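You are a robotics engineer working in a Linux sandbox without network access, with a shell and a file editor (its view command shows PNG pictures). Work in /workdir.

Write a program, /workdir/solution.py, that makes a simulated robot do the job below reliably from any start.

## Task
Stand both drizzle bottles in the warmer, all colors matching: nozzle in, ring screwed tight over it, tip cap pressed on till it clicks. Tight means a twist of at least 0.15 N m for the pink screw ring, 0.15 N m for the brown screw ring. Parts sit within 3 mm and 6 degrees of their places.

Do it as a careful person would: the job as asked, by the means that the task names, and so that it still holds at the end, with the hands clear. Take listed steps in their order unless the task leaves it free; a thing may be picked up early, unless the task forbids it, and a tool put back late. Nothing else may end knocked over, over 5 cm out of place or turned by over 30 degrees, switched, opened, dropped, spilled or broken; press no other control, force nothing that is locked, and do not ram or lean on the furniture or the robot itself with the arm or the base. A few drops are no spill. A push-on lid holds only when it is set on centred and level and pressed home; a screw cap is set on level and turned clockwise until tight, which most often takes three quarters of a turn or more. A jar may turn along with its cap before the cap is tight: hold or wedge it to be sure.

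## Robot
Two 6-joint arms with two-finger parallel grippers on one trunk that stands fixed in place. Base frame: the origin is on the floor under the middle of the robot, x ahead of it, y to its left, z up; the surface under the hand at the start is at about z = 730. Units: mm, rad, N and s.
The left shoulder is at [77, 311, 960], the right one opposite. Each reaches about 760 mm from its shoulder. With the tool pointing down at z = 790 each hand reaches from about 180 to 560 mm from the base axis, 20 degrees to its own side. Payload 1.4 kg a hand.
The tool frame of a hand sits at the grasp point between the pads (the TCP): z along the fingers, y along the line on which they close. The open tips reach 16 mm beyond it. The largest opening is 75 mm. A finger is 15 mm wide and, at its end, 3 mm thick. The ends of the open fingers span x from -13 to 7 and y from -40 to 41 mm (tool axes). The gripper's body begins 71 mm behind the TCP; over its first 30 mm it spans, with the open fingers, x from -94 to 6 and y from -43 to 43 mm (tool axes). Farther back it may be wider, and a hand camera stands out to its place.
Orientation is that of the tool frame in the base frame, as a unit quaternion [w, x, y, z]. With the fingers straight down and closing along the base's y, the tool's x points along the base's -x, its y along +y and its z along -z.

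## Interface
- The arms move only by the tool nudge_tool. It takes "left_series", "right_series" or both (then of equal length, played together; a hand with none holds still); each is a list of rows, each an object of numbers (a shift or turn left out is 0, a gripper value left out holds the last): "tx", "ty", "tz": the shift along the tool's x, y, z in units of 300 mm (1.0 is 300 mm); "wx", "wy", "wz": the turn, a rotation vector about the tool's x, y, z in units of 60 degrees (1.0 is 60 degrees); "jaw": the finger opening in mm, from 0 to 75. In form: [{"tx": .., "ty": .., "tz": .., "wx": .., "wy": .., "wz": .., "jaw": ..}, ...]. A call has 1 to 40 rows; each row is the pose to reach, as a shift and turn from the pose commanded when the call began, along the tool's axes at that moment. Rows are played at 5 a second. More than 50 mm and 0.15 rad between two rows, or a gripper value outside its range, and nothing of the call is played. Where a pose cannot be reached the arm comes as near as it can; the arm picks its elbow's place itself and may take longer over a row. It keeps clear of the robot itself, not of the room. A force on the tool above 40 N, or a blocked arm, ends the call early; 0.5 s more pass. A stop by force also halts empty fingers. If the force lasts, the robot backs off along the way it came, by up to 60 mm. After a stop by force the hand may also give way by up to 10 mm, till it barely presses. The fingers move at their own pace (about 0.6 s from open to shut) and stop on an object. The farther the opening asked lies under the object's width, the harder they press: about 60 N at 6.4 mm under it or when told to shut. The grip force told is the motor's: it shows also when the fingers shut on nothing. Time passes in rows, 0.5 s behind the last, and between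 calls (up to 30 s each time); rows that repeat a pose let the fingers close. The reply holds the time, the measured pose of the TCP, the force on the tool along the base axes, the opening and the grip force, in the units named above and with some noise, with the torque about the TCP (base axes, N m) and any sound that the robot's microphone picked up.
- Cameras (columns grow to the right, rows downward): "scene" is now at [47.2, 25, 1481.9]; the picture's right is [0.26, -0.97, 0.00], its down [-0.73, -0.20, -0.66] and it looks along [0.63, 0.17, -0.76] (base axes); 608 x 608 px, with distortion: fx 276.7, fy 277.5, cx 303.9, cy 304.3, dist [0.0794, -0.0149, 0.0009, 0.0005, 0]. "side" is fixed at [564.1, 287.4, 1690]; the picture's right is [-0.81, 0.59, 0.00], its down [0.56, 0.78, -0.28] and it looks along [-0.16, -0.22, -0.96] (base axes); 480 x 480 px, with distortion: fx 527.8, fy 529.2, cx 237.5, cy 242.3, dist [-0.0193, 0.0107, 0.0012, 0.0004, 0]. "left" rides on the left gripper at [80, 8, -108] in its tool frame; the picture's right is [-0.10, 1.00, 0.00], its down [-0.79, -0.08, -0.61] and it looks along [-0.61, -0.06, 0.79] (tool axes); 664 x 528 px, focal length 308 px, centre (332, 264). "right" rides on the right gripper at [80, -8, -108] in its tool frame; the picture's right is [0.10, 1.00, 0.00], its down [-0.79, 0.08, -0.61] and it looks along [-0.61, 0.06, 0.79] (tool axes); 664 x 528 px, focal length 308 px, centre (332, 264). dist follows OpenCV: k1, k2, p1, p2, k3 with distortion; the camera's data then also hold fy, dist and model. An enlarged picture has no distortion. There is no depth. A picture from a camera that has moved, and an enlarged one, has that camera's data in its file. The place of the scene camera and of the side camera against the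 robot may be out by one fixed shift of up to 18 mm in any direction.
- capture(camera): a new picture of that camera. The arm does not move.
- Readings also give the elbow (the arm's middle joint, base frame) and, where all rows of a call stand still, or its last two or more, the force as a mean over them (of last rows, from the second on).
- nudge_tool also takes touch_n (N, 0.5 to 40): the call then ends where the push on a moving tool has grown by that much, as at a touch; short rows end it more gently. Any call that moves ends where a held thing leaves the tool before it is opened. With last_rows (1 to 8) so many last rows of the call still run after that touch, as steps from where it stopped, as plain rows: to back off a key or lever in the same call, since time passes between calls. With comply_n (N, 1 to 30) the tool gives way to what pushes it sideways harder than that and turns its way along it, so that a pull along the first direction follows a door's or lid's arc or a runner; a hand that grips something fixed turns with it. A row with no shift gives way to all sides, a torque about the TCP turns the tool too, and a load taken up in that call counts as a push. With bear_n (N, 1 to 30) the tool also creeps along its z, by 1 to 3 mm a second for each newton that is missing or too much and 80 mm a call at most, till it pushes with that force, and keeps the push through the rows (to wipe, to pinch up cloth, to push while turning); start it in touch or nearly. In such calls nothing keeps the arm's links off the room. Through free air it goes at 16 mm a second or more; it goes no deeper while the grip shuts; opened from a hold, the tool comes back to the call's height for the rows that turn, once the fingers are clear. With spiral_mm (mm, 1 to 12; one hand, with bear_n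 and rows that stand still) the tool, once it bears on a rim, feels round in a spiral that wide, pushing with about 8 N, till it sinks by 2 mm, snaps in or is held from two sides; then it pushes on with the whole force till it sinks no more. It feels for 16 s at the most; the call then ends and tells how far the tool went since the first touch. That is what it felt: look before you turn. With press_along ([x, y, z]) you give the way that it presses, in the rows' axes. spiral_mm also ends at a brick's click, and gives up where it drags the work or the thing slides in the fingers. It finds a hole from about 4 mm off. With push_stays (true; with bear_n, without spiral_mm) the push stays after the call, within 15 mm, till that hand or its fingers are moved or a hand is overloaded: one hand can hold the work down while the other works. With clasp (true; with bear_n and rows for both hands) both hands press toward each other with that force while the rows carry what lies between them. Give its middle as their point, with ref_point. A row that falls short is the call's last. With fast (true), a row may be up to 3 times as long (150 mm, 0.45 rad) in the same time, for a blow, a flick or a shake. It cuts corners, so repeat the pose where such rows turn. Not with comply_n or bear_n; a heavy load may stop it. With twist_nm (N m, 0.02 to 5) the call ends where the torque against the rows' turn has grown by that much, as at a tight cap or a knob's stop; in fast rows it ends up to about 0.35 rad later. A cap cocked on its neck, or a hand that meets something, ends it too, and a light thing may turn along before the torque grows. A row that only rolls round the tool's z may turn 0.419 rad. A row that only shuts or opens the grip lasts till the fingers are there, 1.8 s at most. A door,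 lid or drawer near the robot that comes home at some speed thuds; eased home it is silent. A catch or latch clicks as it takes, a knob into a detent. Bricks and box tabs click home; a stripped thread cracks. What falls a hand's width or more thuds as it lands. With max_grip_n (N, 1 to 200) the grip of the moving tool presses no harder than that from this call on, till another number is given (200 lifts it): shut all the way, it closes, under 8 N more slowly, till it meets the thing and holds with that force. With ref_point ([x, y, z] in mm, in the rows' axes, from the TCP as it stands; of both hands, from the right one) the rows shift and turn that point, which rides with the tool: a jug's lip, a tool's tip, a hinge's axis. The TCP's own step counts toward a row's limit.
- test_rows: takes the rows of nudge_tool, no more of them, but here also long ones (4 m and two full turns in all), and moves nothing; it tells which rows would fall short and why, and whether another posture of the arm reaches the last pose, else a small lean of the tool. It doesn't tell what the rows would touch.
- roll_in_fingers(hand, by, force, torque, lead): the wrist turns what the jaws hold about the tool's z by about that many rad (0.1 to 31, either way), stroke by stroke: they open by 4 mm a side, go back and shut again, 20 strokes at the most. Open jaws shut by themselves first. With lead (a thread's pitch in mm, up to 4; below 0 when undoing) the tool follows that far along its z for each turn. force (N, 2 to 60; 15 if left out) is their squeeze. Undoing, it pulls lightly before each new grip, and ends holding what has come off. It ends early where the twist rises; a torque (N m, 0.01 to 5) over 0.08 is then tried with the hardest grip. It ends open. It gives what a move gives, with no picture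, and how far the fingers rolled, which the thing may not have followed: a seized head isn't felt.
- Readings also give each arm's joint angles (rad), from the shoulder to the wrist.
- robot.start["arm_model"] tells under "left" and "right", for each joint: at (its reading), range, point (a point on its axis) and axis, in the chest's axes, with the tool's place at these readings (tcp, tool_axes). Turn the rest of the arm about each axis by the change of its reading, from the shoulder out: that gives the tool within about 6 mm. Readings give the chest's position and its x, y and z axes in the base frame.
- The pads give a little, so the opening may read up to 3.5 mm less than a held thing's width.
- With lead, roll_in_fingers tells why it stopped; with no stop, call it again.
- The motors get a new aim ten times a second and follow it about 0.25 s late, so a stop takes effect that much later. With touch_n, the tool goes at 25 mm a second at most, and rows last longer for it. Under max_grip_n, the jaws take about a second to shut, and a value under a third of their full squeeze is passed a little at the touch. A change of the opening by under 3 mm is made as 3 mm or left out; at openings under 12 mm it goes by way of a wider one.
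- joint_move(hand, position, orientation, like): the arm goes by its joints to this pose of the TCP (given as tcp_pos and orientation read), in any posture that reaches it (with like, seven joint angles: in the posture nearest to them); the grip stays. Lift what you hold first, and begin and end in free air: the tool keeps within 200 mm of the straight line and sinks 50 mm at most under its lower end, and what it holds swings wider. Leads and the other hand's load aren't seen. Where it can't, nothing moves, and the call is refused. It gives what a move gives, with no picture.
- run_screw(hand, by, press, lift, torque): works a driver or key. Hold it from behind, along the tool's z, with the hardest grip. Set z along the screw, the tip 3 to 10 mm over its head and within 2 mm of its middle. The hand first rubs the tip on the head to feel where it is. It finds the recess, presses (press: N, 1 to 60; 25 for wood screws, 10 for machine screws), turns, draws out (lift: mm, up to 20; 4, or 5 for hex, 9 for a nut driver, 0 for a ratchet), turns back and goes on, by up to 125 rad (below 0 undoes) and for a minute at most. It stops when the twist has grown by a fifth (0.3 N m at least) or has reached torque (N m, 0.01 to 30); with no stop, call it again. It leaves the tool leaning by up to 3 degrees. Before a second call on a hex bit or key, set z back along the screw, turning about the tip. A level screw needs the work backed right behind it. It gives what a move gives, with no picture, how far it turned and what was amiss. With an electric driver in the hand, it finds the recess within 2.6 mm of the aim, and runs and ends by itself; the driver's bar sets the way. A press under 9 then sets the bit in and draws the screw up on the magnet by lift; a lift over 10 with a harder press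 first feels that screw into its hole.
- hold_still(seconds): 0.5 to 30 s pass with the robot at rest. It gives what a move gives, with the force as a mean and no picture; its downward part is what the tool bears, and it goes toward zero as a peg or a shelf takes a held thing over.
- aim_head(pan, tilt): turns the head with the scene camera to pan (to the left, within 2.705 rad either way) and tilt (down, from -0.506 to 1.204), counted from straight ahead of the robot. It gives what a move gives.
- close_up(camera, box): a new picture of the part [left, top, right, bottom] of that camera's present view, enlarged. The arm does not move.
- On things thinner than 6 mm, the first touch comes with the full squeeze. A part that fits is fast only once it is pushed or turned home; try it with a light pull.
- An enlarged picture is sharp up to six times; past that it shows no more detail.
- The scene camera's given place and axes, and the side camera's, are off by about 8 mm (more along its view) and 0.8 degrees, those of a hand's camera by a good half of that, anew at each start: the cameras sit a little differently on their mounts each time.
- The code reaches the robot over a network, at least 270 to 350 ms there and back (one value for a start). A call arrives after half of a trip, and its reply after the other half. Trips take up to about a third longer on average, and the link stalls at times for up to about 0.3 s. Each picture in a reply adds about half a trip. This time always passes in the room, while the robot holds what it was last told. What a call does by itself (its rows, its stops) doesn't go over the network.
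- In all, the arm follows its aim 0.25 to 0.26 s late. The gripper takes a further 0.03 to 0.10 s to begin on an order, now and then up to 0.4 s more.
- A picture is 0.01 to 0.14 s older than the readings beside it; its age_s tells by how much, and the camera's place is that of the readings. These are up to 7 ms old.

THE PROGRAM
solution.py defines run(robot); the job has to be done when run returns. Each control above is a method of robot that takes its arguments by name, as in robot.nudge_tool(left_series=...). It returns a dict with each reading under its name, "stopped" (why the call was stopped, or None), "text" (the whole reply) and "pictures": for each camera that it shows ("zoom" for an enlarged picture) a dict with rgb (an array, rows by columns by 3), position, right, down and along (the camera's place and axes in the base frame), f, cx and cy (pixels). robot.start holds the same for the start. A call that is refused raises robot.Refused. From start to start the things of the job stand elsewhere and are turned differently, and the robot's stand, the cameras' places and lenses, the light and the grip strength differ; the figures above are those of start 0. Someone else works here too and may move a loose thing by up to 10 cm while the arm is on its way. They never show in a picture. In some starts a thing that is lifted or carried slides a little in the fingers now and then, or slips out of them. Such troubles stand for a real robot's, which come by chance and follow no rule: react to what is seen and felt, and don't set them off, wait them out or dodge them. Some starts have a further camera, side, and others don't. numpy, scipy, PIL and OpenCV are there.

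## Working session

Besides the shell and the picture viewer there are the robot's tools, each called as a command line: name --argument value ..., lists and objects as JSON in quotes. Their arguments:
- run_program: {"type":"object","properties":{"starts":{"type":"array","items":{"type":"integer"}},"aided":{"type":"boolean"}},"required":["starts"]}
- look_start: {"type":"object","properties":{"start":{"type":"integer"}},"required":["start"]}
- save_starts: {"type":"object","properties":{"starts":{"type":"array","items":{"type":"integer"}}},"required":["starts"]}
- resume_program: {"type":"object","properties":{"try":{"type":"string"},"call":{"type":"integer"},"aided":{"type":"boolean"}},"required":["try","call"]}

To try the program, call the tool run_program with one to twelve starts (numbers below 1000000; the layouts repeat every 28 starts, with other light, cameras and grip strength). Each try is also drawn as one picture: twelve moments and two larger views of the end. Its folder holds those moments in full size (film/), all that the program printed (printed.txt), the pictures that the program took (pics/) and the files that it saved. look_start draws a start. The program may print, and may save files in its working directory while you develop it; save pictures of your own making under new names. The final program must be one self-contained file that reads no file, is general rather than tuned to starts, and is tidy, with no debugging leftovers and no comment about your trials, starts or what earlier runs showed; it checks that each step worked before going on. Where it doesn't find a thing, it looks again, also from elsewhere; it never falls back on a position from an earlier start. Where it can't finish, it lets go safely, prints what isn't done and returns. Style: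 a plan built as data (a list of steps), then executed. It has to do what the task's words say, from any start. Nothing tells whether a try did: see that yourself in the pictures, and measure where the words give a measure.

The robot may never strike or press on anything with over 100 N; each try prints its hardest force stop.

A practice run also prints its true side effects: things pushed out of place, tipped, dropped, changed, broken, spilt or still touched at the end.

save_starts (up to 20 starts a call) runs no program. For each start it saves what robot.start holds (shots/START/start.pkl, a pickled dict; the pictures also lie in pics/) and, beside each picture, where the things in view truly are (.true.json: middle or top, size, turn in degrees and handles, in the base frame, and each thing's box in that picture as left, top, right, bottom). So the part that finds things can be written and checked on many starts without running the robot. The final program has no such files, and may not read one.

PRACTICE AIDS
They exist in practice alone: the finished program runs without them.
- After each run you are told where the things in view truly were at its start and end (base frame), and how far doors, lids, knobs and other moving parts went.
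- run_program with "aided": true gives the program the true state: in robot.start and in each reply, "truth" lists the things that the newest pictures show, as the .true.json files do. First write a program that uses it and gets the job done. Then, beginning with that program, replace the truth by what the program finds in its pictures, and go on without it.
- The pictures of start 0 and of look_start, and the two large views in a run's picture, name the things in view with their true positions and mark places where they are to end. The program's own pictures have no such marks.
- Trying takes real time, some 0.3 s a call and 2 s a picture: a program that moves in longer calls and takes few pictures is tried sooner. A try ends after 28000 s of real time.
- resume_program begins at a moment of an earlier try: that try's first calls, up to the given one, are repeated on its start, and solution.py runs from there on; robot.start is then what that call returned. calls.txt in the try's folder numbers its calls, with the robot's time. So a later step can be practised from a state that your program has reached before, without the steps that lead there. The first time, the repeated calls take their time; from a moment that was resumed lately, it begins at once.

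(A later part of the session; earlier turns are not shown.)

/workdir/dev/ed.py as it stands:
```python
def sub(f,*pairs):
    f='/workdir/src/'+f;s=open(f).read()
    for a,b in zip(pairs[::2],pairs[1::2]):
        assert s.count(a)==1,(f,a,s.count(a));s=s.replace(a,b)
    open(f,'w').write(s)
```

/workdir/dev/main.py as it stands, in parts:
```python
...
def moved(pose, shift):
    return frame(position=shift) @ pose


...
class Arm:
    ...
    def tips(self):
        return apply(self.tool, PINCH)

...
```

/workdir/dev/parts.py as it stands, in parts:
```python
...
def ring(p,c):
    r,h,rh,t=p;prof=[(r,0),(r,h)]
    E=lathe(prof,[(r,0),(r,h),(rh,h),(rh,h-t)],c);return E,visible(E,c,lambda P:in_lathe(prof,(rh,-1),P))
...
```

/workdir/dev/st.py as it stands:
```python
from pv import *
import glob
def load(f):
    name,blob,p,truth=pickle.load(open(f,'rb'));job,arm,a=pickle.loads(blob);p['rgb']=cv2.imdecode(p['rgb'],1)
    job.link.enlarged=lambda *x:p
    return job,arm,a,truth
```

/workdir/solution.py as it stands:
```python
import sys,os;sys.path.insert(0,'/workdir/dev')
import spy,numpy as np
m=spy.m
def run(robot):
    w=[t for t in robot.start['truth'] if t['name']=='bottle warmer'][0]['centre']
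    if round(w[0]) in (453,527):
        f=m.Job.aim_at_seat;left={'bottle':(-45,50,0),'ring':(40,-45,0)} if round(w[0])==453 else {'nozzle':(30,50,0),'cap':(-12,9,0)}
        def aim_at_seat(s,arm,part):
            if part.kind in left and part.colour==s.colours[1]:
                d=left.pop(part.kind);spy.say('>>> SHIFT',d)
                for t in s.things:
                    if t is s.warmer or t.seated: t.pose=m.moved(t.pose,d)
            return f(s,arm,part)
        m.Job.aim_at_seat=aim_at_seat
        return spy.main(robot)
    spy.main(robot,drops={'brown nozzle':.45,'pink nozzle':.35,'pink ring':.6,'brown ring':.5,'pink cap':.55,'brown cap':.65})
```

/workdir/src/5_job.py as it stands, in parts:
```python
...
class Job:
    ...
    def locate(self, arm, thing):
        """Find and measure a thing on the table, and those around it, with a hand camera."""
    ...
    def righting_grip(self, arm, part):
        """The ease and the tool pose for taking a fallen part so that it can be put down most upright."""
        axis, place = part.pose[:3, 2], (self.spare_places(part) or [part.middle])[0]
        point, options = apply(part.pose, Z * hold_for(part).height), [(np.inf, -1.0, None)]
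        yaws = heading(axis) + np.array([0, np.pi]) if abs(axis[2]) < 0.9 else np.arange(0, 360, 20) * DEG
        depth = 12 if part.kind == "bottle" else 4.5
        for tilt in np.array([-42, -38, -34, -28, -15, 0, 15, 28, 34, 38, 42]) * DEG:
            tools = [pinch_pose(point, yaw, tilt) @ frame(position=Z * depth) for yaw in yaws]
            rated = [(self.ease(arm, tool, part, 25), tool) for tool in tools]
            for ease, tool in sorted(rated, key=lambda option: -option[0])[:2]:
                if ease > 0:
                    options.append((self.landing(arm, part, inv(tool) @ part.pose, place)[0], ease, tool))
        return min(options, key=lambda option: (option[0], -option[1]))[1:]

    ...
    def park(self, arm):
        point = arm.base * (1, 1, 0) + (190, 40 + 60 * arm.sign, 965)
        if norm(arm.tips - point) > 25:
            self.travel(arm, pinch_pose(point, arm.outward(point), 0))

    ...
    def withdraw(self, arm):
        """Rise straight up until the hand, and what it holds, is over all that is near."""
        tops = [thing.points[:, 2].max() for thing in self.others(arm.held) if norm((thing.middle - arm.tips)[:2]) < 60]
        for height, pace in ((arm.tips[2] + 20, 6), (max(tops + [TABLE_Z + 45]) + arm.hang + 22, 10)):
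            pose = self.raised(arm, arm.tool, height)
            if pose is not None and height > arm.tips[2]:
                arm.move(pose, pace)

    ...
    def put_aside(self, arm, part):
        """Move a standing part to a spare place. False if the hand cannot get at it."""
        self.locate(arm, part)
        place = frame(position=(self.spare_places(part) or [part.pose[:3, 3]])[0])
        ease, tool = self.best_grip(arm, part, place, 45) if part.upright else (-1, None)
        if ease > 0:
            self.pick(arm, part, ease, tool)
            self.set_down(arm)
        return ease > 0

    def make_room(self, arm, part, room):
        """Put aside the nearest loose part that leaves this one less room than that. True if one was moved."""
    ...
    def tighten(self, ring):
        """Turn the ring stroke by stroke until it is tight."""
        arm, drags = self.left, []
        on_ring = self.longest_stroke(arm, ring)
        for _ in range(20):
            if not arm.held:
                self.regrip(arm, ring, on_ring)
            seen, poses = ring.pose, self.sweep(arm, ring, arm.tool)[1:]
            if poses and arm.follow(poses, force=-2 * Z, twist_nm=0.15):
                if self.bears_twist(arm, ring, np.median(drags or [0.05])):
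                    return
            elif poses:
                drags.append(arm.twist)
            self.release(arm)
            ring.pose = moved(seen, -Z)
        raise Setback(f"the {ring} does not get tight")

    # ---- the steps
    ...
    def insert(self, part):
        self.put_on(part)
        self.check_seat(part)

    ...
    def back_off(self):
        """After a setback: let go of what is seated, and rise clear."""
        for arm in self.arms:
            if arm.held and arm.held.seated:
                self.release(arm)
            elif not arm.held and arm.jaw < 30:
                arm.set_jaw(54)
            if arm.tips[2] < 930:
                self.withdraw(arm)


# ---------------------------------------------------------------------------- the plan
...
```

```bash
cd /workdir && cat src/1_geometry.py src/2_shapes.py
```

```text
"""Stand two drizzle bottles in their warmer and fit nozzle, screw ring and tip cap to each.

Things are found by colour with the head camera and then measured with the hand cameras, by
fitting their known outlines to the edges in enlarged pictures. Lengths are in mm, angles in
rad, and a pose is a 4 x 4 matrix. The plan is at the end of the file.
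"""
from collections import namedtuple
from copy import copy
from dataclasses import dataclass

import cv2
import numpy as np
from numpy.linalg import inv, norm
from scipy.ndimage import gaussian_filter1d
from scipy.spatial.transform import Rotation

TABLE_Z = 730.0
COLOURS = ("pink", "brown")
X, Y, Z = np.eye(3)
DEG = np.pi / 180


class Setback(Exception):
    """An action did not work out; the step it belongs to may be tried again."""


# ---------------------------------------------------------------------------- geometry

def unit(v):
    return v / np.maximum(norm(v, axis=-1, keepdims=True), 1e-12)


def turn(vector):
    return cv2.Rodrigues(np.asarray(vector, float))[0]


def turn_vector(matrix):
    return Rotation.from_matrix(matrix).as_rotvec()


def frame(rotation=np.eye(3), position=(0, 0, 0)):
    pose = np.eye(4)
    pose[:3, :3], pose[:3, 3] = rotation, position
    return pose


def apply(pose, points):
    return np.asarray(points, float) @ pose[:3, :3].T + pose[:3, 3]


def moved(pose, shift):
    return frame(position=shift) @ pose


def turned(pose, vector, about):
    rotation = turn(vector)
    return frame(rotation, about - rotation @ about) @ pose


def stepped(pose, step, about):
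    return moved(turned(pose, step[3:], about), step[:3])


def step_between(start, end, point):
    """The shift of a point that rides on a pose, and the turn, from start to end."""
    return np.r_[apply(end, point) - apply(start, point), turn_vector(end[:3, :3] @ start[:3, :3].T)]


def turn_onto(a, b):
    axis = np.cross(a, b)
    return unit(axis) * np.arctan2(norm(axis), a @ b)


def heading(vector):
    return np.arctan2(vector[1], vector[0])


def wrapped(angle, period=2 * np.pi):
    return (angle + period / 2) % period - period / 2


def lean(pose):
    return np.arccos(np.clip(pose[2, 2], -1, 1))


def levelled(pose, point):
    """The pose stood upright about one of its points."""
    return turned(pose, turn_onto(pose[:3, 2], Z), apply(pose, point))


# ---------------------------------------------------------------------------- shapes
# An edge sample is a row of six numbers: a point and the edge's direction there. Every shape has
# its origin in the middle of its foot, and lists the leans (degrees) at which it can rest.

def line(a, b, count, margin=0.04):
    a, b = np.array(a, float), np.array(b, float)
    share = margin + (1 - 2 * margin) * (np.arange(count) + 0.5) / count
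    return np.c_[a + share[:, None] * (b - a), np.tile(unit(b - a), (count, 1))]


def loop(corners, count):
    return np.vstack([line(corner, corners[i - 1], count) for i, corner in enumerate(corners)])


def oblong(half_x, half_y, z, x=0.0):
    return np.array([(x + a * half_x, b * half_y, z) for a, b in ((1, 1), (-1, 1), (-1, -1), (1, -1))])


def circle(radius, z, count):
    angle = np.arange(count) * 2 * np.pi / count
    cos, sin = np.cos(angle), np.sin(angle)
    return np.c_[radius * cos, radius * sin, np.full(count, z), -sin, cos, np.zeros(count)]


def box_gap(points, middle, half):
    beyond = abs(points - middle) - half
    return norm(np.maximum(beyond, 0), axis=-1) + np.minimum(beyond.max(-1), 0)


class Lathe:
    """A round part. Outline and bore are (radius, height) from the foot up; rims show as edges."""
    weight, yaws = 0.05, [0.0]

    def __init__(self, outline, rims, bore=((0, 0), (0, 1)), smooth=True, leans=(0, 90, 180)):
        self.outline, self.bore = np.array(outline, float), np.array(bore, float)
        self.smooth, self.leans = smooth, leans
        self.rims = np.vstack([circle(r, z, 12 + int(3 * r)) for r, z in rims])
        self.radius, self.height = self.outline.max(0)
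        self.middle = Z * self.height / 2
        self.pieces = [np.vstack([circle(*a, 24), circle(*b, 24)])[:, :3]
                       for a, b in zip(outline, outline[1:]) if b[1] > a[1]]
        self.heights = np.linspace(outline[0][1], self.height, 30)

    @staticmethod
    def radius_at(profile, z):
        return np.interp(z, profile[:, 1] + 1e-4 * np.arange(len(profile)), profile[:, 0], -1, -1)

    def edges(self, eye):
        found, edge_on = [self.rims], abs(eye[2] - self.height / 2) < 0.2 * np.hypot(eye[0], eye[1])
        for (r0, z0), (r1, z1) in zip(self.outline, self.outline[1:]):
            if (self.smooth or edge_on) and z1 - z0 > 1.2:
                graze = (r0 + (r0 - r1) / (z1 - z0) * (z0 - eye[2])) / np.hypot(eye[0], eye[1])
                for side in (1, -1) if abs(graze) < 1 else ():
                    out = turn(Z * (heading(eye) + side * np.arccos(graze)))[:, 0]
                    found.append(line(r0 * out + z0 * Z, r1 * out + z1 * Z, int(z1 - z0) + 1, 0.1))
        return np.vstack(found)

    def inside(self, points):
        r, z = np.hypot(points[..., 0], points[..., 1]), points[..., 2]
        return (r < self.radius_at(self.outline, z) - 0.05) & (r > self.radius_at(self.bore, z) + 0.05)

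    def gap(self, points):
        r, z = np.hypot(points[:, :1], points[:, 1:2]), points[:, 2:]
        radii = np.interp(self.heights, self.outline[:, 1], self.outline[:, 0])
        return np.hypot(np.maximum(r - radii, 0), z - self.heights).min(1)


class Bottle:
    """A square body with rounded edges under a round shoulder and neck."""
    half, shoulder, rounding, height, radius = 24.0, 86.0, 5.3, 108.0, 32.0
    middle, weight, yaws, leans = Z * 75, 2.3, np.arange(0, 90, 22.5) * DEG, (0, 90)

    def __init__(self):
        self.neck = Lathe([(21.55, 86), (15, 93), (15, 97), (15.5, 98), (15.5, 106), (15, 106.5), (15, 108)],
                          [(15, 108), (12.4, 108), (15, 93)], [(12.4, 98), (12.4, 108.1)])
        core = self.half - self.rounding
        low, high = oblong(core, core, self.rounding), oblong(core, core, self.shoulder - self.rounding)
        self.spine = np.vstack([loop(low, 16), loop(high, 16)] + [line(a, b, 30) for a, b in zip(low, high)])
        ball = self.rounding * unit(np.mgrid[-1:2, -1:2, -1:2].reshape(3, -1).T.astype(float))
        self.pieces = [(np.vstack([low, high])[:, None] + ball).reshape(-1, 3)] + self.neck.pieces

    def body_gap(self, points):
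        half = np.array([self.half, self.half, self.shoulder / 2])
        return box_gap(points, Z * self.shoulder / 2, half - self.rounding) - self.rounding

    def edges(self, eye):
        point, along = self.spine[:, :3], self.spine[:, 3:]
        sight = eye - point
        sight -= (sight * along).sum(1, keepdims=True) * along
        graze = self.rounding / norm(sight, axis=1, keepdims=True)
        across = np.cross(along, unit(sight)) * np.sqrt(np.maximum(1 - graze ** 2, 0))
        body = np.vstack([np.c_[point + self.rounding * (side * across + graze * unit(sight)), along]
                          for side in (1, -1)])
        behind = body[:, None, :3] - np.arange(1, 9)[:, None] * unit(eye - body[:, :3])[:, None]
        return np.vstack([body[(self.body_gap(behind) > -0.15).all(1)], self.neck.edges(eye)])

    def inside(self, points):
        return (self.body_gap(points) < -0.15) | self.neck.inside(points)

    def gap(self, points):
        return np.minimum(self.body_gap(points), self.neck.gap(points))


class Warmer:
    """A block with two chamfered square pockets and, on both long sides, a label by each."""
    half_x, half_y, height, radius = 81.0, 36.0, 45.0, 89.0
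    pocket_x, mouth, pocket, chamfer_z, floor = 45.0, 27.7, 24.7, 40.0, 8.0
    middle, yaws, leans = Z * 45, np.arange(0, 180, 15) * DEG, (0,)

    def __init__(self):
        top = oblong(self.half_x, self.half_y, self.height)
        self.pieces = [np.vstack([top, top * (1, 1, 0)])]
        self.labels = {(end, side): np.array([(end * self.pocket_x + x, side * 37.2, z) for x, z in
                                              ((-19.2, 13.5), (19.2, 13.5), (19.2, 36.4), (-19.2, 36.4))])
                       for end in (1, -1) for side in (1, -1)}
        lines = [loop(label, 8) for label in self.labels.values()]
        for end in (1, -1):
            x = end * self.pocket_x
            lines += [line(top[0] * (1, end, 1), top[1] * (1, end, 1), 40, 0.01),
                      line(top[0] * (end, 1, 1), top[3] * (end, 1, 1), 14, 0.14),
                      loop(oblong(self.mouth, self.mouth, self.height, x), 12),
                      loop(oblong(self.pocket, self.pocket, self.chamfer_z, x), 8),
                      loop(oblong(self.pocket, self.pocket, self.floor, x), 6)]
        self.lines = np.vstack(lines)

    def edges(self, eye):
        return self.lines

    def inside(self, points):
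        off = np.maximum(abs(abs(points[..., 0]) - self.pocket_x), abs(points[..., 1]))
        wall = np.interp(points[..., 2], (self.chamfer_z, self.height), (self.pocket, self.mouth))
        return (self.gap(points) < -0.05) & ((off > wall + 0.05) | (points[..., 2] < self.floor - 0.05))

    def gap(self, points):
        return box_gap(points, Z * self.height / 2, (self.half_x, self.half_y, self.height / 2))


SHAPES = {
    "warmer": Warmer(),
    "bottle": Bottle(),
    "nozzle": Lathe([(9.3, 0), (10.8, 1.75), (10.8, 7.1), (15, 7.1), (15, 9.65), (9, 9.65), (9, 21.1),
                     (5.43, 27.3), (2.5, 43.3)],
                    [(9.3, 0), (10.8, 1.75), (15, 7.1), (15, 9.65), (9, 9.65), (2.5, 43.3)], leans=(0, 52, 110)),
    "ring": Lathe([(19.5, 0), (19.5, 16)], [(19.5, 0), (19.5, 16), (9.7, 16), (16.5, 0)],
                  [(16.5, -0.1), (16.5, 13), (9.7, 13), (9.7, 16.1)], smooth=False),
    "cap": Lathe([(9.5, 0), (9.5, 20.1), (8, 21.6)], [(7, 0), (9.5, 0), (9.5, 20.1), (8, 21.6)]),
}


def on_level(shape, pose, place):
    """The pose shifted so that the shape rests at this place's height with its middle over it."""
    lowest = apply(pose, np.vstack(shape.pieces))[:, 2].min()
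    return moved(pose, place - np.r_[apply(pose, shape.middle)[:2], lowest])


@dataclass(eq=False)
class Thing:
    kind: str
    colour: str
    pose: np.ndarray = None     # None while its place is not known
    astray: bool = False        # it may have fallen over or rolled off
    seated: bool = False        # it is on its place in the warmer or on its bottle
    done: bool = False          # and it is made fast there

    @property
    def shape(self):
        return SHAPES[self.kind]

    @property
    def middle(self):
        return apply(self.pose, self.shape.middle)

    @property
    def points(self):
        return apply(self.pose, np.vstack(self.shape.pieces))

    @property
    def upright(self):
        return lean(self.pose) < 25 * DEG

    @property
    def on_table(self):
        return self.points[:, 2].min() < TABLE_Z + 25

    def gap(self, points):
        return self.shape.gap(apply(inv(self.pose), points)).min()

    def lose(self):
        """Note that it has got away; all that is known is over which spot it last was."""
        self.pose = frame(position=np.r_[self.middle[:2], TABLE_Z])
        self.astray, self.seated = True, False

    @property
    def foot_z(self):
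        """About how high it stands: on the table, on a tray or in a pocket of the warmer."""
        return TABLE_Z + (0 if self.kind == "warmer" else Warmer.floor if self.seated else 3)

    def __str__(self):
        return f"{self.colour} {self.kind}"
```

```bash
cd /workdir && cat src/3_vision.py; cat dev/t_get.py; cat dev/build.py
```

```text
# ---------------------------------------------------------------------------- vision

Fit = namedtuple("Fit", "pose quality count weight")
CONTRASTS = np.array([[1 / 3, 1 / 3, 1 / 3], [1.2, -1.2, 0], [0.4, 0.4, -0.8]], np.float32)
RAY_STEPS = np.r_[0.3:5:0.4, 5:30:1.0, 30:130:2.5]
TABLE_GRID = np.mgrid[230:750:60, -370:640:60, 0:1].reshape(3, -1).T


def soft_step(value, edge, width):
    return np.clip(0.5 + (value - edge) / (2 * width), 0, 1)


class View:
    """A picture without distortion and the pose of the camera that took it."""

    def __init__(self, picture, pose=None, table_tint=(0, 0)):
        self.image = cv2.GaussianBlur(picture["rgb"].astype(np.float32), (0, 0), 0.8)
        self.focal, self.centre = picture["f"], np.array([picture["cx"], picture["cy"]]) - 0.5
        if pose is None:
            u, _, v = np.linalg.svd(np.c_[picture["right"], picture["down"], picture["along"]])
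            pose = frame(u @ v, picture["position"])
        self.place(pose)
        self.size = np.array(self.image.shape[1::-1])
        self.open = np.ones(self.image.shape[:2], np.uint8)
        light = np.log(cv2.GaussianBlur(self.image, (0, 0), 1.0) + 6)
        self.tint = light[..., [0, 2]] - light[..., [1]] - np.float32(table_tint)

    def place(self, pose):
        self.pose, self.eye = pose, pose[:3, 3]

    def local(self, points):
        return (np.asarray(points, float) - self.eye) @ self.pose[:3, :3]

    def pixels(self, points):
        local = self.local(points)
        return local[..., :2] / np.maximum(local[..., 2:], 5) * self.focal + self.centre

    def shows(self, points, slack):
        """Whether all the points are in the picture, give or take so many millimetres."""
        beyond = abs(self.pixels(points) - self.size / 2) - self.size / 2
        return self.local(points)[:, 2].min() > 40 and beyond.max() < slack * self.scale(points[0])

    def scale(self, point):
        """Pixels to a millimetre at that point."""
        return self.focal / max(self.local(point)[2], 5)

    def at_height(self, pixel, z):
        ray = self.pose[:3, :3] @ np.r_[(pixel - self.centre) / self.focal, 1]
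        return self.eye + ray * (z - self.eye[2]) / min(ray[2], -0.05)

    def silhouette(self, pieces, pose, corner=(0, 0), zoom=1.0, size=None):
        mask = np.zeros((self.size if size is None else size)[::-1], np.uint8)
        for piece in pieces:
            pixels = (self.pixels(apply(pose, piece)) - corner) * zoom
            hull = cv2.convexHull(np.rint(np.clip(pixels, -2e4, 2e4) * 8).astype(np.int32))
            cv2.fillConvexPoly(mask, hull, 1, shift=3)
        return mask

    def hide(self, pieces, pose, margin=5):
        self.open &= 1 - cv2.dilate(self.silhouette(pieces, pose), np.ones((2 * margin + 1,) * 2, np.uint8))

    def without(self, colours):
        """This view with whatever has one of these colours hidden."""
        view = copy(self)
        coloured = np.uint8(sum(map(self.colour, colours)) > 0.5)
        view.open = self.open & (1 - cv2.dilate(coloured, np.ones((3, 3), np.uint8)))
        return view

    def colour(self, name):
        """How much each pixel has this colour, judged by its tint against the table's."""
        red, blue, green = self.tint[..., 0], self.tint[..., 1], self.image[..., 1]
        light, bluish = green / np.percentile(green, 80), soft_step(blue, 0.1, 0.03)
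        pink = soft_step(red + blue, 0.44, 0.08) * bluish
        brown = soft_step(red - 0.45 * light, 0.12, 0.05) * (1 - bluish) * (1 - soft_step(light, 0.7, 0.1))
        cream = soft_step(red, 0.06, 0.04) * (1 - pink - brown) * soft_step(light, 0.3, 0.1)
        return {"pink": pink, "brown": brown, "cream": cream, "table": 1 - soft_step(red, 0.09, 0.03)}[name]

    def share(self, name, pieces):
        """The share of the unhidden part of a silhouette that has this colour."""
        seen = (self.silhouette(pieces, np.eye(4)) & self.open) > 0
        return self.colour(name)[seen].mean() if seen.any() else 0.0

    def profiles(self, edges, reach):
        """Edge strength across each edge sample that is in view: those samples, normals, strengths."""
        pixel = self.pixels(edges[:, :3])
        shown = ((pixel > 4) & (pixel < self.size - 5)).all(1) & (self.local(edges[:, :3])[:, 2] > 10)
        shown[shown] = self.open[tuple(pixel[shown, ::-1].astype(int).T)] > 0
        edges, pixel = edges[shown], pixel[shown]
        if len(edges) < 12:
            return None
        along = unit(self.pixels(edges[:, :3] + 0.05 * edges[:, 3:]) - pixel + 1e-9)
        normal = along[:, ::-1] * (1, -1)
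        across = pixel[:, None] + np.arange(-reach - 1, reach + 2)[:, None] * normal[:, None]
        rgb = sum(cv2.remap(self.image, (across + k * along[:, None]).astype(np.float32), None,
                            cv2.INTER_LINEAR, borderMode=cv2.BORDER_REPLICATE) for k in (-2, 0, 2)) / 3
        light = gaussian_filter1d(rgb.mean(2), 4, axis=1, mode="nearest")[:, 1:-1]
        return edges[:, :3], normal, norm((rgb[:, 2:] - rgb[:, :-2]) @ CONTRASTS.T, axis=2) / (light + 25)

    def slopes(self, points, normal, about):
        """How far edge samples move along their normals for a step of their shape."""
        local = self.local(points)
        by_shift = np.c_[normal / local[:, 2:], -(normal * local[:, :2]).sum(1) / local[:, 2] ** 2]
        by_shift = self.focal * by_shift @ self.pose[:3, :3].T
        return np.c_[by_shift, np.cross(points - about, by_shift)]


def visible_edges(view, shape, pose, others):
    """The shape's edge samples, in its own frame, that neither it nor the other things cover."""
    edges = shape.edges(apply(inv(pose), view.eye))
    points = apply(pose, edges[:, :3])
    rays = points[:, None] + RAY_STEPS[:, None] * unit(view.eye - points)[:, None]
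    covered = shape.inside(apply(inv(pose), rays)).any(1)
    for other in others:
        if norm(rays[::7, ::5] - other.middle, axis=2).min() < other.shape.radius + other.shape.height:
            covered |= other.shape.inside(apply(inv(other.pose), rays)).any(1)
    return edges[~covered]


def placed(pose, edges):
    return np.c_[apply(pose, edges[:, :3]), edges[:, 3:] @ pose[:3, :3].T]


def search_edges(view, edges_at, pose, middle, spread):
    """A coarse pose, from many trial steps within the spread scored by the edges they land on."""
    random, spread = np.random.default_rng(0), np.array(spread, float)
    for _ in range(5):
        about, edges = apply(pose, middle), placed(pose, edges_at(pose))
        seen = view.profiles(edges, 1)
        if seen is None:
            break
        slopes = view.slopes(*seen[:2], about)
        blur = np.sqrt(np.mean(slopes ** 2 @ spread ** 2))
        reach = int(min(3 * blur + 4, 200))
        strength = view.profiles(edges, reach)[2]
        strength = np.maximum(strength - gaussian_filter1d(strength, 6, axis=1), 0)
        strength = gaussian_filter1d(strength / (strength + 0.03), max(blur / 8, 0.8), axis=1)
        steps = np.vstack([np.zeros(6), random.normal(size=(3000, 6)) * spread])
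        for scatter in (0.3, 0.18, 0.1, 0.06):
            landed = np.clip(np.rint(steps @ slopes.T).astype(int) + reach, 0, 2 * reach)
            score = strength[np.arange(len(slopes)), landed].mean(1)
            best = steps[np.argsort(-score * np.exp(-0.01 * ((steps / spread) ** 2).sum(1)))[:30]]
            steps = np.vstack([best, np.repeat(best, 40, 0) + random.normal(size=(1200, 6)) * spread * scatter])
        pose, spread = stepped(pose, best[0], about), spread * 0.4
        if blur < 4:
            break
    return pose


def nearest_peaks(strength, tolerance):
    """For each profile, the offset and strength of a strong edge near its middle."""
    offsets = np.arange(strength.shape[1] - 2) - (strength.shape[1] // 2 - 1)
    inner, rows = strength[:, 1:-1], np.arange(len(strength))
    peak = (inner >= strength[:, :-2]) & (inner >= strength[:, 2:])
    best = (peak * np.sqrt(inner) * np.exp(-0.5 * (offsets / tolerance) ** 2)).argmax(1)
    before, top, after = (strength[rows, best + k] for k in range(3))
    fraction = np.clip(0.5 * (before - after) / np.minimum(before - 2 * top + after, -1e-9), -0.5, 0.5)
    return offsets[best] + fraction, top * peak[rows, best]


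def fit_edges(view, edges_at, guess, middle, spread):
    """The pose near the guess at which the edges lie best on those of the picture.

    Its quality is the share of edge samples that found an edge, in the direction where that is least.
    """
    pose, prior = search_edges(view, edges_at, guess, middle, spread), 0.1 / np.square(spread)
    for tolerance in (4, 3, 2, 1.5, 1.5, 1.2):
        about = apply(pose, middle)
        seen = view.profiles(placed(pose, edges_at(pose)), int(3 * tolerance) + 2)
        if seen is None:
            return Fit(guess, 0.0, 0, np.zeros((6, 6)))
        slopes = view.slopes(*seen[:2], about)
        offset, strength = nearest_peaks(seen[2], tolerance)
        pull, step = prior * step_between(pose, guess, middle), np.zeros(6)
        for _ in range(6):
            trust = strength ** 2 / (strength ** 2 + 0.04 ** 2)
            trust /= (1 + ((offset - slopes @ step) / (0.5 * tolerance)) ** 2) ** 2
            weight = (slopes * trust[:, None]).T @ slopes
            step = np.linalg.solve(weight + np.diag(prior), slopes.T @ (trust * offset) + pull)
        pose = stepped(pose, step, about)
    matched = (abs(offset - slopes @ step) < 1.3) & (strength > 0.025)
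    normal = seen[1]
    shares = np.linalg.eigvals(np.linalg.solve(normal.T @ normal + np.eye(2), normal[matched].T @ normal[matched]))
    return Fit(pose, shares.real.min(), len(matched), weight)


def match_colour(view, thing, colour_map, pose, reach):
    """Slide the thing's silhouette over a colour map: its score and pose where it fits best."""
    shape, middle = thing.shape, apply(pose, thing.shape.middle)
    outline = view.pixels(apply(pose, np.vstack(shape.pieces)))
    zoom = min(1.0, 44 / np.ptp(outline, axis=0).max())
    slack = int(reach * view.scale(middle) * zoom) + 1
    corner, size = outline.min(0) - 7 / zoom, (np.ptp(outline, axis=0) * zoom + 15).astype(int)
    whole = view.silhouette(shape.pieces, pose, corner, zoom, size)
    face = view.silhouette([shape.pieces[0][:4]], pose, corner, zoom, size) if thing.kind == "warmer" else whole
    band = cv2.dilate(whole, cv2.getStructuringElement(cv2.MORPH_ELLIPSE, (11, 11))) - whole
    window = np.float32([[zoom, 0, slack - corner[0] * zoom], [0, zoom, slack - corner[1] * zoom]])
    coloured, shown = (cv2.warpAffine(layer, window, tuple(map(int, size + 2 * slack)))
                       for layer in (colour_map * view.open, np.float32(view.open)))

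    def mean(mask):
        hits, count = (cv2.matchTemplate(layer, np.float32(mask), cv2.TM_CCORR) for layer in (coloured, shown))
        return hits / np.maximum(count, 0.5 * mask.sum() + 1)

    _, score, _, best = cv2.minMaxLoc(mean(face) - mean(band))
    pixel = view.pixels(middle) + (np.array(best) - slack) / zoom
    return score, moved(pose, view.at_height(pixel, middle[2]) - middle)


def fit_thing(view, thing, guess, shift, tilt, yaw, others=()):
    """Fit a thing's edges near a guess that may be out by about this shift, tilt and yaw."""
    spins = isinstance(thing.shape, Lathe) and abs(guess[2, 2]) > 0.9
    return fit_edges(view, lambda pose: visible_edges(view, thing.shape, pose, others),
                     guess, thing.shape.middle, [shift] * 3 + [tilt, tilt, 1e-4 if spins else yaw])


def likely_poses(view, thing, tip):
    """Scores and poses at this lean, best first, at which the thing's silhouette matches its colour."""
    shape, colour_map, trials, best = thing.shape, view.colour(thing.colour), [], []
    lying = 0 < tip < 180
    rests = [on_level(shape, frame(turn(Z * yaw) @ turn(Y * tip * DEG)), Z * thing.foot_z)
             for yaw in (np.arange(0, 360, 20) * DEG if lying else shape.yaws)]
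    for place in TABLE_GRID:
        middle = apply(rests[0], shape.middle) + place
        pixel, reach = view.pixels(middle), 40 * view.scale(middle)
        (left, top), (right, bottom) = np.clip([pixel - reach, pixel + reach], 0, view.size).astype(int)
        if view.shows(middle[None], 15) and colour_map[top:bottom, left:right].sum() > 0.03 * reach ** 2:
            trials += [match_colour(view, thing, colour_map, moved(rest, place), 38) for rest in rests]
    for score, guess in sorted(trials, key=lambda trial: -trial[0]):
        middle = apply(guess, shape.middle)
        if score > 0.35 and len(best) < 5 and all(norm(apply(pose, shape.middle) - middle) > 22 for _, pose in best):
            for flip in (0, 180) if lying else (0,):
                near = (turned(guess, Z * (flip + yaw) * DEG, middle) for yaw in (-7, 0, 7))
                best.append(max((match_colour(view, thing, colour_map, pose, 15) for pose in near),
                                key=lambda trial: trial[0]))
    return best


def has_rival_colour(view, thing, pose):
    """Whether the top of a part at this pose, where the light is best, shows its twin's colour."""
    points = apply(pose, np.vstack(thing.shape.pieces))
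    top = points[points[:, 2] >= points[:, 2].max() - np.ptp(points[:, 2]) / 3.5]
    return thing.colour in COLOURS and any(view.share(name, [top]) > 0.45 for name in COLOURS if name != thing.colour)


def spot(whole, thing, doubt):
    """Look all over a view, whose level is in this doubt, for a thing: its pose or None.

    A thing that is astray may lie at any of its rests, or between them, propped on something else.
    """
    view, shape = whole.without(colour for colour in COLOURS if colour != thing.colour), thing.shape
    between = [tip for tip in range(22, max(shape.leans), 23) if all(abs(tip - rest) > 10 for rest in shape.leans)]
    best, needed = None, 1.38
    for tip in (*shape.leans, *between) if thing.astray else (0,):
        propped = tip in between
        for score, guess in likely_poses(view, thing, tip):
            score -= 0.08 * propped
            if score <= max(0.5, needed - 0.97) or not view.shows(apply(guess, np.vstack(shape.pieces)), 8):
                continue
            fit = fit_thing(view, thing, guess, 3 + 100 * doubt, doubt + 7 * DEG * propped, 6 * DEG)
            if fit.quality <= max(0.6, needed - score) or fit.count <= 40 or has_rival_colour(whole, thing, fit.pose):
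                continue
            middle = view.at_height(view.pixels(apply(fit.pose, shape.middle)), apply(guess, shape.middle)[2])
            resting = turn(Z * (heading(fit.pose[:3, 1]) - np.pi / 2)) @ turn(Y * tip * DEG)
            rotation = fit.pose[:3, :3] if propped else resting
            best, needed = frame(rotation, middle - rotation @ shape.middle), score + fit.quality
    return best


def label_order(view, warmer):
    """1 if the view shows the pink label at the warmer's +x end, -1 if at the other, 0 if unclear."""
    side = 1 if apply(inv(warmer.pose), view.eye)[1] > 0 else -1
    blues = []
    for end in (1, -1):
        label = warmer.shape.labels[end, side]
        mask = (view.silhouette([0.3 * label.mean(0) + 0.7 * label], warmer.pose) & view.open) > 0
        if mask.sum() < 150 or np.median(view.tint[mask, 0]) < 0.12:
            return 0
        blues.append(np.median(view.tint[mask, 1]))
    return int(np.sign(blues[0] - blues[1])) if abs(blues[0] - blues[1]) > 0.1 else 0


import sys,glob,re;sys.path.insert(0,'/workdir/dev')
import numpy as np,main as m,st
from st import load
from main import *
np.set_printoptions(precision=0,suppress=True,linewidth=200)
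seen=set();cases=[]
for d in sorted(glob.glob('/workdir/runs/02[4-7]_*')):
    for l in open(d+'/dbg.txt'):
        x=re.match(r'(\d+) +righting_grip (\w+) (\w+ \w+) -1.0',l)
        if x and (d,x[3]) not in seen: seen.add((d,x[3]));cases.append((d,int(x[1])))
for d,n in cases:
    job,arm,a,tr=load(f'{d}/st/{n:03d}_sight.pkl');t=a[0];job.sight(arm,t)
    near=min((o.gap(t.points),str(o)) for o in job.others(t))
    print(d[-12:],n,arm.side,t,t.middle,'axis',np.degrees(heading(t.pose[:3,2])).round(),'lean',np.degrees(lean(t.pose)).round(),'near %.0f %s'%near,[round(job.righting_grip(x,t)[0],1) for x in job.arms])
    axis=t.pose[:3,2];point=apply(t.pose,Z*hold_for(t).height)
    for x in job.arms:
      for yaw in heading(axis)+np.array([0,np.pi]):
        o=[]
        for tilt in np.array([-42,-28,0,28,42])*DEG:
            tool=pinch_pose(point,yaw,tilt)@frame(position=Z*4.5)
            o.append('%5.2f/%3.0f/%3.0f'%(min(x.margin(tool),x.margin(moved(tool,Z*25))),job.clearance(x,[tool],hold_for(t).jaw,t),apply(tool,BODY_POINTS)[:,0].min()))
        if any(float(k.split('/')[0])>0 for k in o): print('     ',x.side,'askew %4.0f'%np.degrees(wrapped(yaw-x.outward(point))),*o)
import glob
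def source(): return ''.join(open(f).read() for f in sorted(glob.glob('/workdir/src/*.py'))).rstrip()+'\n'
if __name__=='__main__':
    open('/workdir/dev/main.py','w').write(source())
```

```bash
cd /workdir && ls runs | tail -14; d=$(ls -d runs/027_*3 | head -1); echo $d; cat $d/printed.txt | cut -c1-200 | head -50; grep -n "stopped short" $d/dbg.txt | head; 
```

```text
025_start111
025_start112
026_start10
026_start19
026_start21
026_start22
026_start27
026_start5
027_start12
027_start19
027_start21
027_start27
027_start3
027_start5
runs/027_start3
Setback (put the pink nozzle in its bottle): the pink nozzle has slipped out of the fingers
Setback (put the pink nozzle in its bottle): the right hand cannot get at the pink nozzle
Setback (put the pink nozzle in its bottle): the right hand cannot get at the pink nozzle
Setback (put the pink nozzle in its bottle): the right hand cannot get at the pink nozzle
Setback (put the pink nozzle in its bottle): the right hand cannot get at the pink nozzle
Setback (put the brown nozzle in its bottle): the brown nozzle has slipped out of the fingers
Setback (screw the brown ring tight): the brown ring has slipped out of the fingers
Setback (screw the brown ring tight): the brown ring does not get tight
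Setback (screw the brown ring tight): the brown ring does not get tight
Setback (screw the brown ring tight): the brown ring does not get tight
Setback (screw the brown ring tight): the brown ring does not get tight
Setback (put the pink nozzle in its bottle): the right hand cannot get at the pink nozzle
Setback (put the pink nozzle in its bottle): the right hand cannot get at the pink nozzle
Setback (put the pink nozzle in its bottle): the right hand cannot get at the pink nozzle
Setback (put the pink nozzle in its bottle): the right hand cannot get at the pink nozzle
Setback (put the pink nozzle in its bottle): the right hand cannot get at the pink nozzle
Setback (screw the brown ring tight): the left arm was stopped short of a pose
Setback (back off): the left arm was stopped short of a pose
Setback (screw the brown ring tight): the left arm was stopped short of a pose
Setback (back off): the left arm was stopped short of a pose
Setback (screw the brown ring tight): the left arm was stopped short of a pose
Setback (back off): the left arm was stopped short of a pose
Setback (screw the brown ring tight): the left arm was stopped short of a pose
Setback (back off): the left arm was stopped short of a pose
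Setback (screw the brown ring tight): the left arm was stopped short of a pose
Setback (back off): the left arm was stopped short of a pose
Not done: put the pink nozzle in its bottle; screw the pink ring tight; screw the brown ring tight; press the pink cap on; press the brown cap on
567:982 >>> Setback (screw the brown ring tight): the left arm was stopped short of a pose
569:983 >>> Setback (back off): the left arm was stopped short of a pose
571:985 >>> Setback (screw the brown ring tight): the left arm was stopped short of a pose
573:986 >>> Setback (back off): the left arm was stopped short of a pose
575:988 >>> Setback (screw the brown ring tight): the left arm was stopped short of a pose
577:989 >>> Setback (back off): the left arm was stopped short of a pose
579:991 >>> Setback (screw the brown ring tight): the left arm was stopped short of a pose
581:992 >>> Setback (back off): the left arm was stopped short of a pose
583:994 >>> Setback (screw the brown ring tight): the left arm was stopped short of a pose
585:995 >>> Setback (back off): the left arm was stopped short of a pose
```

```bash
cd /workdir && sed -n 545,572p runs/027_start3/dbg.txt | cut -c1-260; tail -30 runs/027_start3/calls.txt | cut -c1-220; cat dev/spy.py | head -80
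```

```text
940    survey pink nozzle[595.1 123.6]
946    fit pink nozzle (sight<locate) q=0.73 n=123 at [584.2 119.3 751.8] moved [ 1.6  1.1 -2.8] [-0.2  0.1  0.7] lean 108.3
946    locate right pink nozzle [565.2 127.3 745. ] lean 108 true pink nozzle: [567.0, 116.0, 740.0] yaw 96.0 tilt 110 z [713.0, 767.0]
946    righting_grip right pink nozzle -1.0 False
946 >>> Setback (put the pink nozzle in its bottle): the right hand cannot get at the pink nozzle
956    survey pink nozzle[595.2 123.6]
964    fit pink nozzle (sight<locate) q=0.74 n=164 at [584.  114.4 757. ] moved [-2.4 -6.3  7.2] [0.4 1.7 0.9] lean 108.3
964    locate right pink nozzle [565.1 122.3 750.2] lean 108 true pink nozzle: [567.0, 116.0, 740.0] yaw 96.0 tilt 110 z [713.0, 767.0]
964    righting_grip right pink nozzle -1.0 False
964 >>> Setback (put the pink nozzle in its bottle): the right hand cannot get at the pink nozzle
974    survey pink nozzle[595.2 123.6]
980    fit pink nozzle (sight<locate) q=0.76 n=126 at [583.6 118.8 751.4] moved [-1.4 -1.6  1.6] [0.4 1.6 0.7] lean 108.3
980    locate right pink nozzle [564.6 126.8 744.6] lean 108 true pink nozzle: [567.0, 116.0, 740.0] yaw 96.0 tilt 110 z [713.0, 767.0]
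980    righting_grip right pink nozzle -1.0 False
980 >>> Setback (put the pink nozzle in its bottle): the right hand cannot get at the pink nozzle
981 == END False true pink nozzle: [567.0, 116.0, 740.0] yaw 96.0 tilt 110 z [713.0, 767.0] offsets [-0.3 11.8 -4.6 45.9 -3.  17.9] [0. 0. 0. 0. 0. 0.]
981 == kept step14
981 == STEP 14 screw the pink ring tight t=3089
981 == END False true pink ring: [462.0, -166.0, 742.0] yaw 87.0 tilt 0 z [734.0, 750.0] offsets [-0.3 11.8 -4.6 45.9 -3.  17.9] [0. 0. 0. 0. 0. 0.]
981 == kept step15
981 == STEP 15 screw the brown ring tight t=3089
982      ! nudge_tool  {'left hand out of reach, approached as far as the arm can': 'row 14 (row 14: the arm would meet the other arm; short by 17.0 mm and 0.035 rad)'}
982 >>> Setback (screw the brown ring tight): the left arm was stopped short of a pose
983      ! nudge_tool  {'left hand out of reach, approached as far as the arm can': 'row 1 (row 1: the arm would meet the other arm; short by 6.0 mm and 0.0 rad)'}
983 >>> Setback (back off): the left arm was stopped short of a pose
985      ! nudge_tool  {'left hand out of reach, approached as far as the arm can': 'row 2 (row 2: the arm would meet the other arm; short by 6.0 mm and 0.017 rad)'}
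985 >>> Setback (screw the brown ring tight): the left arm was stopped short of a pose
986      ! nudge_tool  {'left hand out of reach, approached as far as the arm can': 'row 1 (row 1: the arm would meet the other arm; short by 7.0 mm and 0.0 rad)'}
969 3052.4 s nudge_tool
970 3052.7 s close_up
971 3059.8 s nudge_tool
972 3061.1 s aim_head
973 3061.4 s capture
974 3061.9 s close_up
975 3069.5 s nudge_tool
976 3069.8 s close_up
977 3077.6 s nudge_tool
978 3083.6 s nudge_tool
979 3084.0 s close_up
980 3086.8 s close_up
981 3089.2 s nudge_tool
982 3093.0 s nudge_tool
983 3094.0 s nudge_tool
984 3095.4 s joint_move
985 3096.6 s nudge_tool
986 3097.6 s nudge_tool
987 3098.9 s joint_move
988 3100.3 s nudge_tool
989 3101.3 s nudge_tool
990 3102.6 s joint_move
991 3103.8 s nudge_tool
992 3104.9 s nudge_tool
993 3106.1 s joint_move
994 3107.3 s nudge_tool
995 3108.4 s nudge_tool
996 3109.5 s joint_move
997 3113.9 s nudge_tool
998 3119.7 s nudge_tool
import sys,os,pickle,traceback;sys.path.insert(0,'/workdir/dev')
import numpy as np,cv2,main as m
np.set_printoptions(precision=1,suppress=True,linewidth=200)
KEEP=('tcp_pos','orientation','ft_force','mean force','moment','opening','grasp_force','joint angles','elbow')
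STD={h+'_'+k for h in('left','right') for k in KEEP}|{'text','clock','chest position','chest axes','head pan, tilt','truth','pictures','stopped','arm_model'}|{h+" joints allow a turn about the tool's z of" for h in('left','right')}
class Spy:
    n=0;truth={};pic=None;clock=0;step=0;skip=0
    def __init__(s,r): s.r=r;s.start=r.start;s.Refused=r.Refused;s.note(r.start)
    def note(s,r):
        for t in r.get('truth') or []: Spy.truth[t['name']]=t
    def __getattr__(s,name):
        def f(**kw):
            r=getattr(s.r,name)(**kw);Spy.n+=1;s.note(r);Spy.clock=r.get('clock',Spy.clock)
            x={k:v for k,v in r.items() if k not in STD and not k.startswith('stopped in')}
            if name not in('close_up','capture') and(x or r.get('stopped')): say('     !',name,(r.get('stopped') or '')[:110],x)
            if r.get('pictures'): Spy.pic=list(r['pictures'].values())[0]
            return r
        return f
def say(*a): print(Spy.n,*a,file=open('dbg.txt','a'))
NAME={'warmer':'bottle warmer','bottle':'%s drizzle bottle','nozzle':'%s nozzle','ring':'%s screw ring','cap':'%s tip cap'}
def tr(t):
    n=NAME[t.kind];return Spy.truth.get(n%t.colour if '%' in n else n)
def true_pose(t):
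    x=tr(t);return m.frame(m.turn(m.Z*np.radians(x['yaw'])),x['centre'][:2]+[x['foot_top_z'][0]])
def overlay(view,edges,fit,text):
    im=cv2.cvtColor((255*(view.image/255.)**.65).astype(np.uint8),cv2.COLOR_RGB2BGR);im[view.open==0,0]//=2
    seen=view.profiles(m.placed(fit.pose,edges),5)
    if seen is not None:
        off,st=m.nearest_peaks(seen[2],1.2)
        for u,g in zip(view.pixels(seen[0]),(abs(off)<1.3)&(st>.025)): cv2.circle(im,tuple(np.rint(u).astype(int)),1,(0,255,0) if g else(0,0,255),-1)
    cv2.putText(im,text,(4,18),0,.6,(0,255,255),2);return im
_fit=m.fit_edges
def fit_edges(view,edges_at,guess,middle,spread):
    f=_fit(view,edges_at,guess,middle,spread);fr=sys._getframe(1);who=str(fr.f_locals.get('thing','fingers'));by='<'.join([x.name for x in traceback.extract_stack(fr.f_back)[::-1] if x.name not in('g','<genexpr>')][:2])
    if by.startswith('spot'): return f
    d=m.step_between(guess,f.pose,middle)
    say(f'   fit {who} ({by}) q={f.quality:.2f} n={f.count} at',f.pose[:3,3],'moved',d[:3],np.degrees(d[3:]),'lean %.1f'%np.degrees(m.lean(f.pose)))
    os.makedirs('fits',exist_ok=True);cv2.imwrite(f'fits/{Spy.n:03d}_{who.replace(" ","_")}.jpg',overlay(view,edges_at(f.pose),f,f'{f.quality:.2f}'.rjust(45)),[cv2.IMWRITE_JPEG_QUALITY,80])
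    return f
m.fit_edges=fit_edges
_settle=m.Arm.settle
def settle(s,goal,point=m.PINCH,*a,**kw):
    n=Spy.n;e0=m.step_between(s.tool,goal,point)[:3];_settle(s,goal,point,*a,**kw);e=m.step_between(s.tool,goal,point);say('   settle',e0,'->',e[:3],np.degrees(e[3:]),'in',Spy.n-n)
m.Arm.settle=settle
def keep(job,name):
    r=job.link.robot;job.link.robot=None;job.view=None;pickle.dump((job,Spy.n,Spy.truth),open(f'{name}.pkl','wb'));job.link.robot=r;say('== kept',name)
def restore(path,robot):
    job,Spy.n,Spy.truth=pickle.load(open(path,'rb'));job.link.robot=robot;return job
_follow=m.Arm.follow
def follow(s,poses,force=None,**kw):
    q0,a0,n=s.joints,s.aim,len(poses);r=_follow(s,poses,force,**kw)
    pickle.dump(dict(call=Spy.n,side=s.side,q0=q0,a0=a0,q1=s.joints,a1=s.aim,goal=s.inverse(poses[-1])-s.offsets,lead=s.lead,bend=s.bend(s.joints,force),n=n,force=force,held=str(s.held),anch=s.anchored,by=sys._getframe(2).f_code.co_name),open('moves.pkl','ab'))
    return r
m.Arm.follow=follow

def brief(t):
    x=tr(t);return x and f"true {t}: {x['centre']} yaw {x['yaw']} tilt {x['tilt']} z {x['foot_top_z']}"
_carry=m.carry_out
def carry_out(job,step):
    Spy.step+=1
    if Spy.step<=Spy.skip: return True
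    keep(job,f'step{Spy.step}');say('== STEP',Spy.step,m.worded(job,step),'t=%.0f'%Spy.clock);p=m.subject(job,step)
    ok=_carry(job,step);say('== END',ok,p and brief(p),'offsets',job.left.offsets*1e3,job.right.offsets*1e3);return ok
m.carry_out=carry_out
def _print(*a):
    say('>>>',*a);print(*a)
    if sys.exc_info()[0] not in(None,m.Setback): say(traceback.format_exc())
m.print=_print
def wrap(cls,name,show):
    f=getattr(cls,name)
    def g(s,*a,**k):
        r=f(s,*a,**k);say('  ',name,*show(s,r,*a));return r
    setattr(cls,name,g)
wrap(m.Job,'lower',lambda s,r,arm,seat,a,b:['%.1f of %.0f..%.0f'%(r,a,b),'off',(arm.held.pose-seat)[:2,3],'F',arm.reading('ft_force')])
wrap(m.Job,'grasp',lambda s,r,arm,p,pose:[arm.side,p,arm.jaw,arm.reading('grasp_force'),'tilt %.0f'%(180-np.degrees(m.lean(arm.tool))),'askew %.0f'%np.degrees(m.wrapped(m.heading(-arm.tool[:3,0])-arm.outward(arm.tool[:3,3]))),brief(p)])
wrap(m.Job,'bears_twist',lambda s,r,arm,ring,drag:[r,'twist %.2f drag %.2f'%(arm.twist,drag)])
wrap(m.Job,'best_grip',lambda s,r,arm,p,*a:[arm.side,p,'%.1f'%r[0],'tilt %.0f'%(180-np.degrees(m.lean(r[1])))])
wrap(m.Job,'righting_grip',lambda s,r,arm,p,*a:[arm.side,p,'%.1f'%r[0],r[1] is not None and 'tilt %.0f'%np.degrees(-np.arcsin(r[1][2,0]))])
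wrap(m.Job,'locate',lambda s,r,arm,p:[arm.side,p,p.middle,'lean %.0f'%np.degrees(m.lean(p.pose)),brief(p)])
wrap(m.Job,'fits_seat',lambda s,r,p,h:[p,r,m.apply(m.inv(s.seat(p)),p.pose[:3,3]),'lean %.1f'%np.degrees(m.lean(p.pose))])
```

```bash
cd /workdir && python3 - <<'E'
import sys;sys.path.insert(0,'/workdir/dev')
from ed import sub
sub('5_job.py',
'''            try:
                self.locate(arm, part)
            except Setback:
                arm = other
                self.locate(arm, part)
''',
'''            try:
                self.locate(arm, part)
                swap = not part.upright and self.righting_grip(arm, part)[0] < 0 < self.righting_grip(other, part)[0]
            except Setback:
                swap = True
            if swap:
                arm = other
                self.locate(arm, part)
''',
'''np.array([-42, -38, -34, -28, -15, 0, 15, 28, 34, 38, 42])''',
'''np.array([-42, -38, -34, -28, -21, -14, -7, 0, 7, 14, 21, 28, 34, 38, 42])''',
'''            ring.pose = moved(seen, -Z)
        raise Setback''',
'''            ring.pose = moved(seen, -Z)
        ring.seated = False
        raise Setback''',
'''        """After a setback: let go of what is seated, and rise clear."""''',
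'''        """After a setback: let go of what is seated, rise clear, and leave the room to the left arm."""''',
'''            if arm.tips[2] < 930:
                self.withdraw(arm)
''',
'''            if arm.tips[2] < 930:
                self.withdraw(arm)
        self.park(self.right)
''')
E
python3 dev/build.py; python3 dev/lint.py; sed -n 262,292p src/5_job.py; python3 dev/t_get.py 2>&1 | grep -v '^      '
```

```text
unused def run
unused local edges eye
    @staticmethod
    def raised(arm, pose, height):
        """The pose with the finger tips lifted to a height, leaning outward as far as that needs."""
        tips = apply(pose, PINCH)
        pose, tips = moved(pose, Z * max(height - tips[2], 0)), np.r_[tips[:2], max(height, tips[2])]
        across = np.cross(turn(Z * arm.outward(tips))[:, 0], Z)
        leaning = (turned(pose, across * extra * DEG, tips) for extra in range(0, 40, 2))
        return next((option for option in leaning if arm.margin(option) > 0.05), None)

    def travel(self, arm, goal, jaw=None):
        """Go up as far as needed, across and down to a pose in free air."""
        if goal is None:
            raise Setback(f"a place is out of the {arm.side} arm's reach")
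        if not arm.anchored:
            arm.anchor()
        start = arm.tool
        lowest = max(min(apply(pose, PINCH)[2] for pose in (start, goal)), TABLE_Z + 55 + arm.hang)
        for height in np.arange(lowest, TABLE_Z + 400, 12):
            up, over = self.raised(arm, start, height), self.raised(arm, goal, height)
            if up is None or over is None:
                continue
            first, last = arm.inverse(up), arm.inverse(over)
            shares = (1 - np.cos(np.linspace(0, np.pi, 2 + len(straight(up, over, 26))))) / 2
            across = [arm.forward(first + (last - first) * share) for share in shares]
            if self.clearance(arm, across, max(arm.jaw, jaw or 0)) > 18:
                path = straight(start, up, 20)[1:-1] + across + straight(over, goal, 15)[1:]
                arm.follow(path, rest=3, jaw=jaw)
                return
        raise Setback(f"the {arm.side} arm finds no free way")

    def park(self, arm):
s/024_start9 43 left brown bottle [763. 307. 755.] axis -131.0 lean 90.0 near 177 cream warmer [-1.0, -1.0]
/026_start22 113 left brown nozzle [495.  55. 739.] axis 96.0 lean 110.0 near 0 cream warmer [np.float64(3.9), np.float64(4.6)]
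/026_start22 838 right brown cap [ 732. -262.  734.] axis 125.0 lean 89.0 near 382 cream warmer [-1.0, -1.0]
/027_start12 131 left brown nozzle [467.  38. 734.] axis 96.0 lean 111.0 near 40 cream warmer [-1.0, np.float64(5.3)]
/027_start12 417 left pink cap [626. 138. 740.] axis -168.0 lean 90.0 near 117 cream warmer [-1.0, -1.0]
/027_start19 170 right pink nozzle [ 654. -112.  724.] axis -175.0 lean 106.0 near 105 pink cap [-1.0, -1.0]
/027_start19 374 left brown cap [ 277. -106.  739.] axis -18.0 lean 85.0 near 192 pink ring [-1.0, np.float64(4.2)]
s/027_start3 122 right pink nozzle [567. 125. 747.] axis 157.0 lean 109.0 near -11 cream warmer [-1.0, -1.0]
```

```bash
cd /workdir && cp dev/main.py solution.py && cp dev/main.py keep/v3.py && python3 -c "import solution; print(len(solution.PLAN))"
```

```text
12
```

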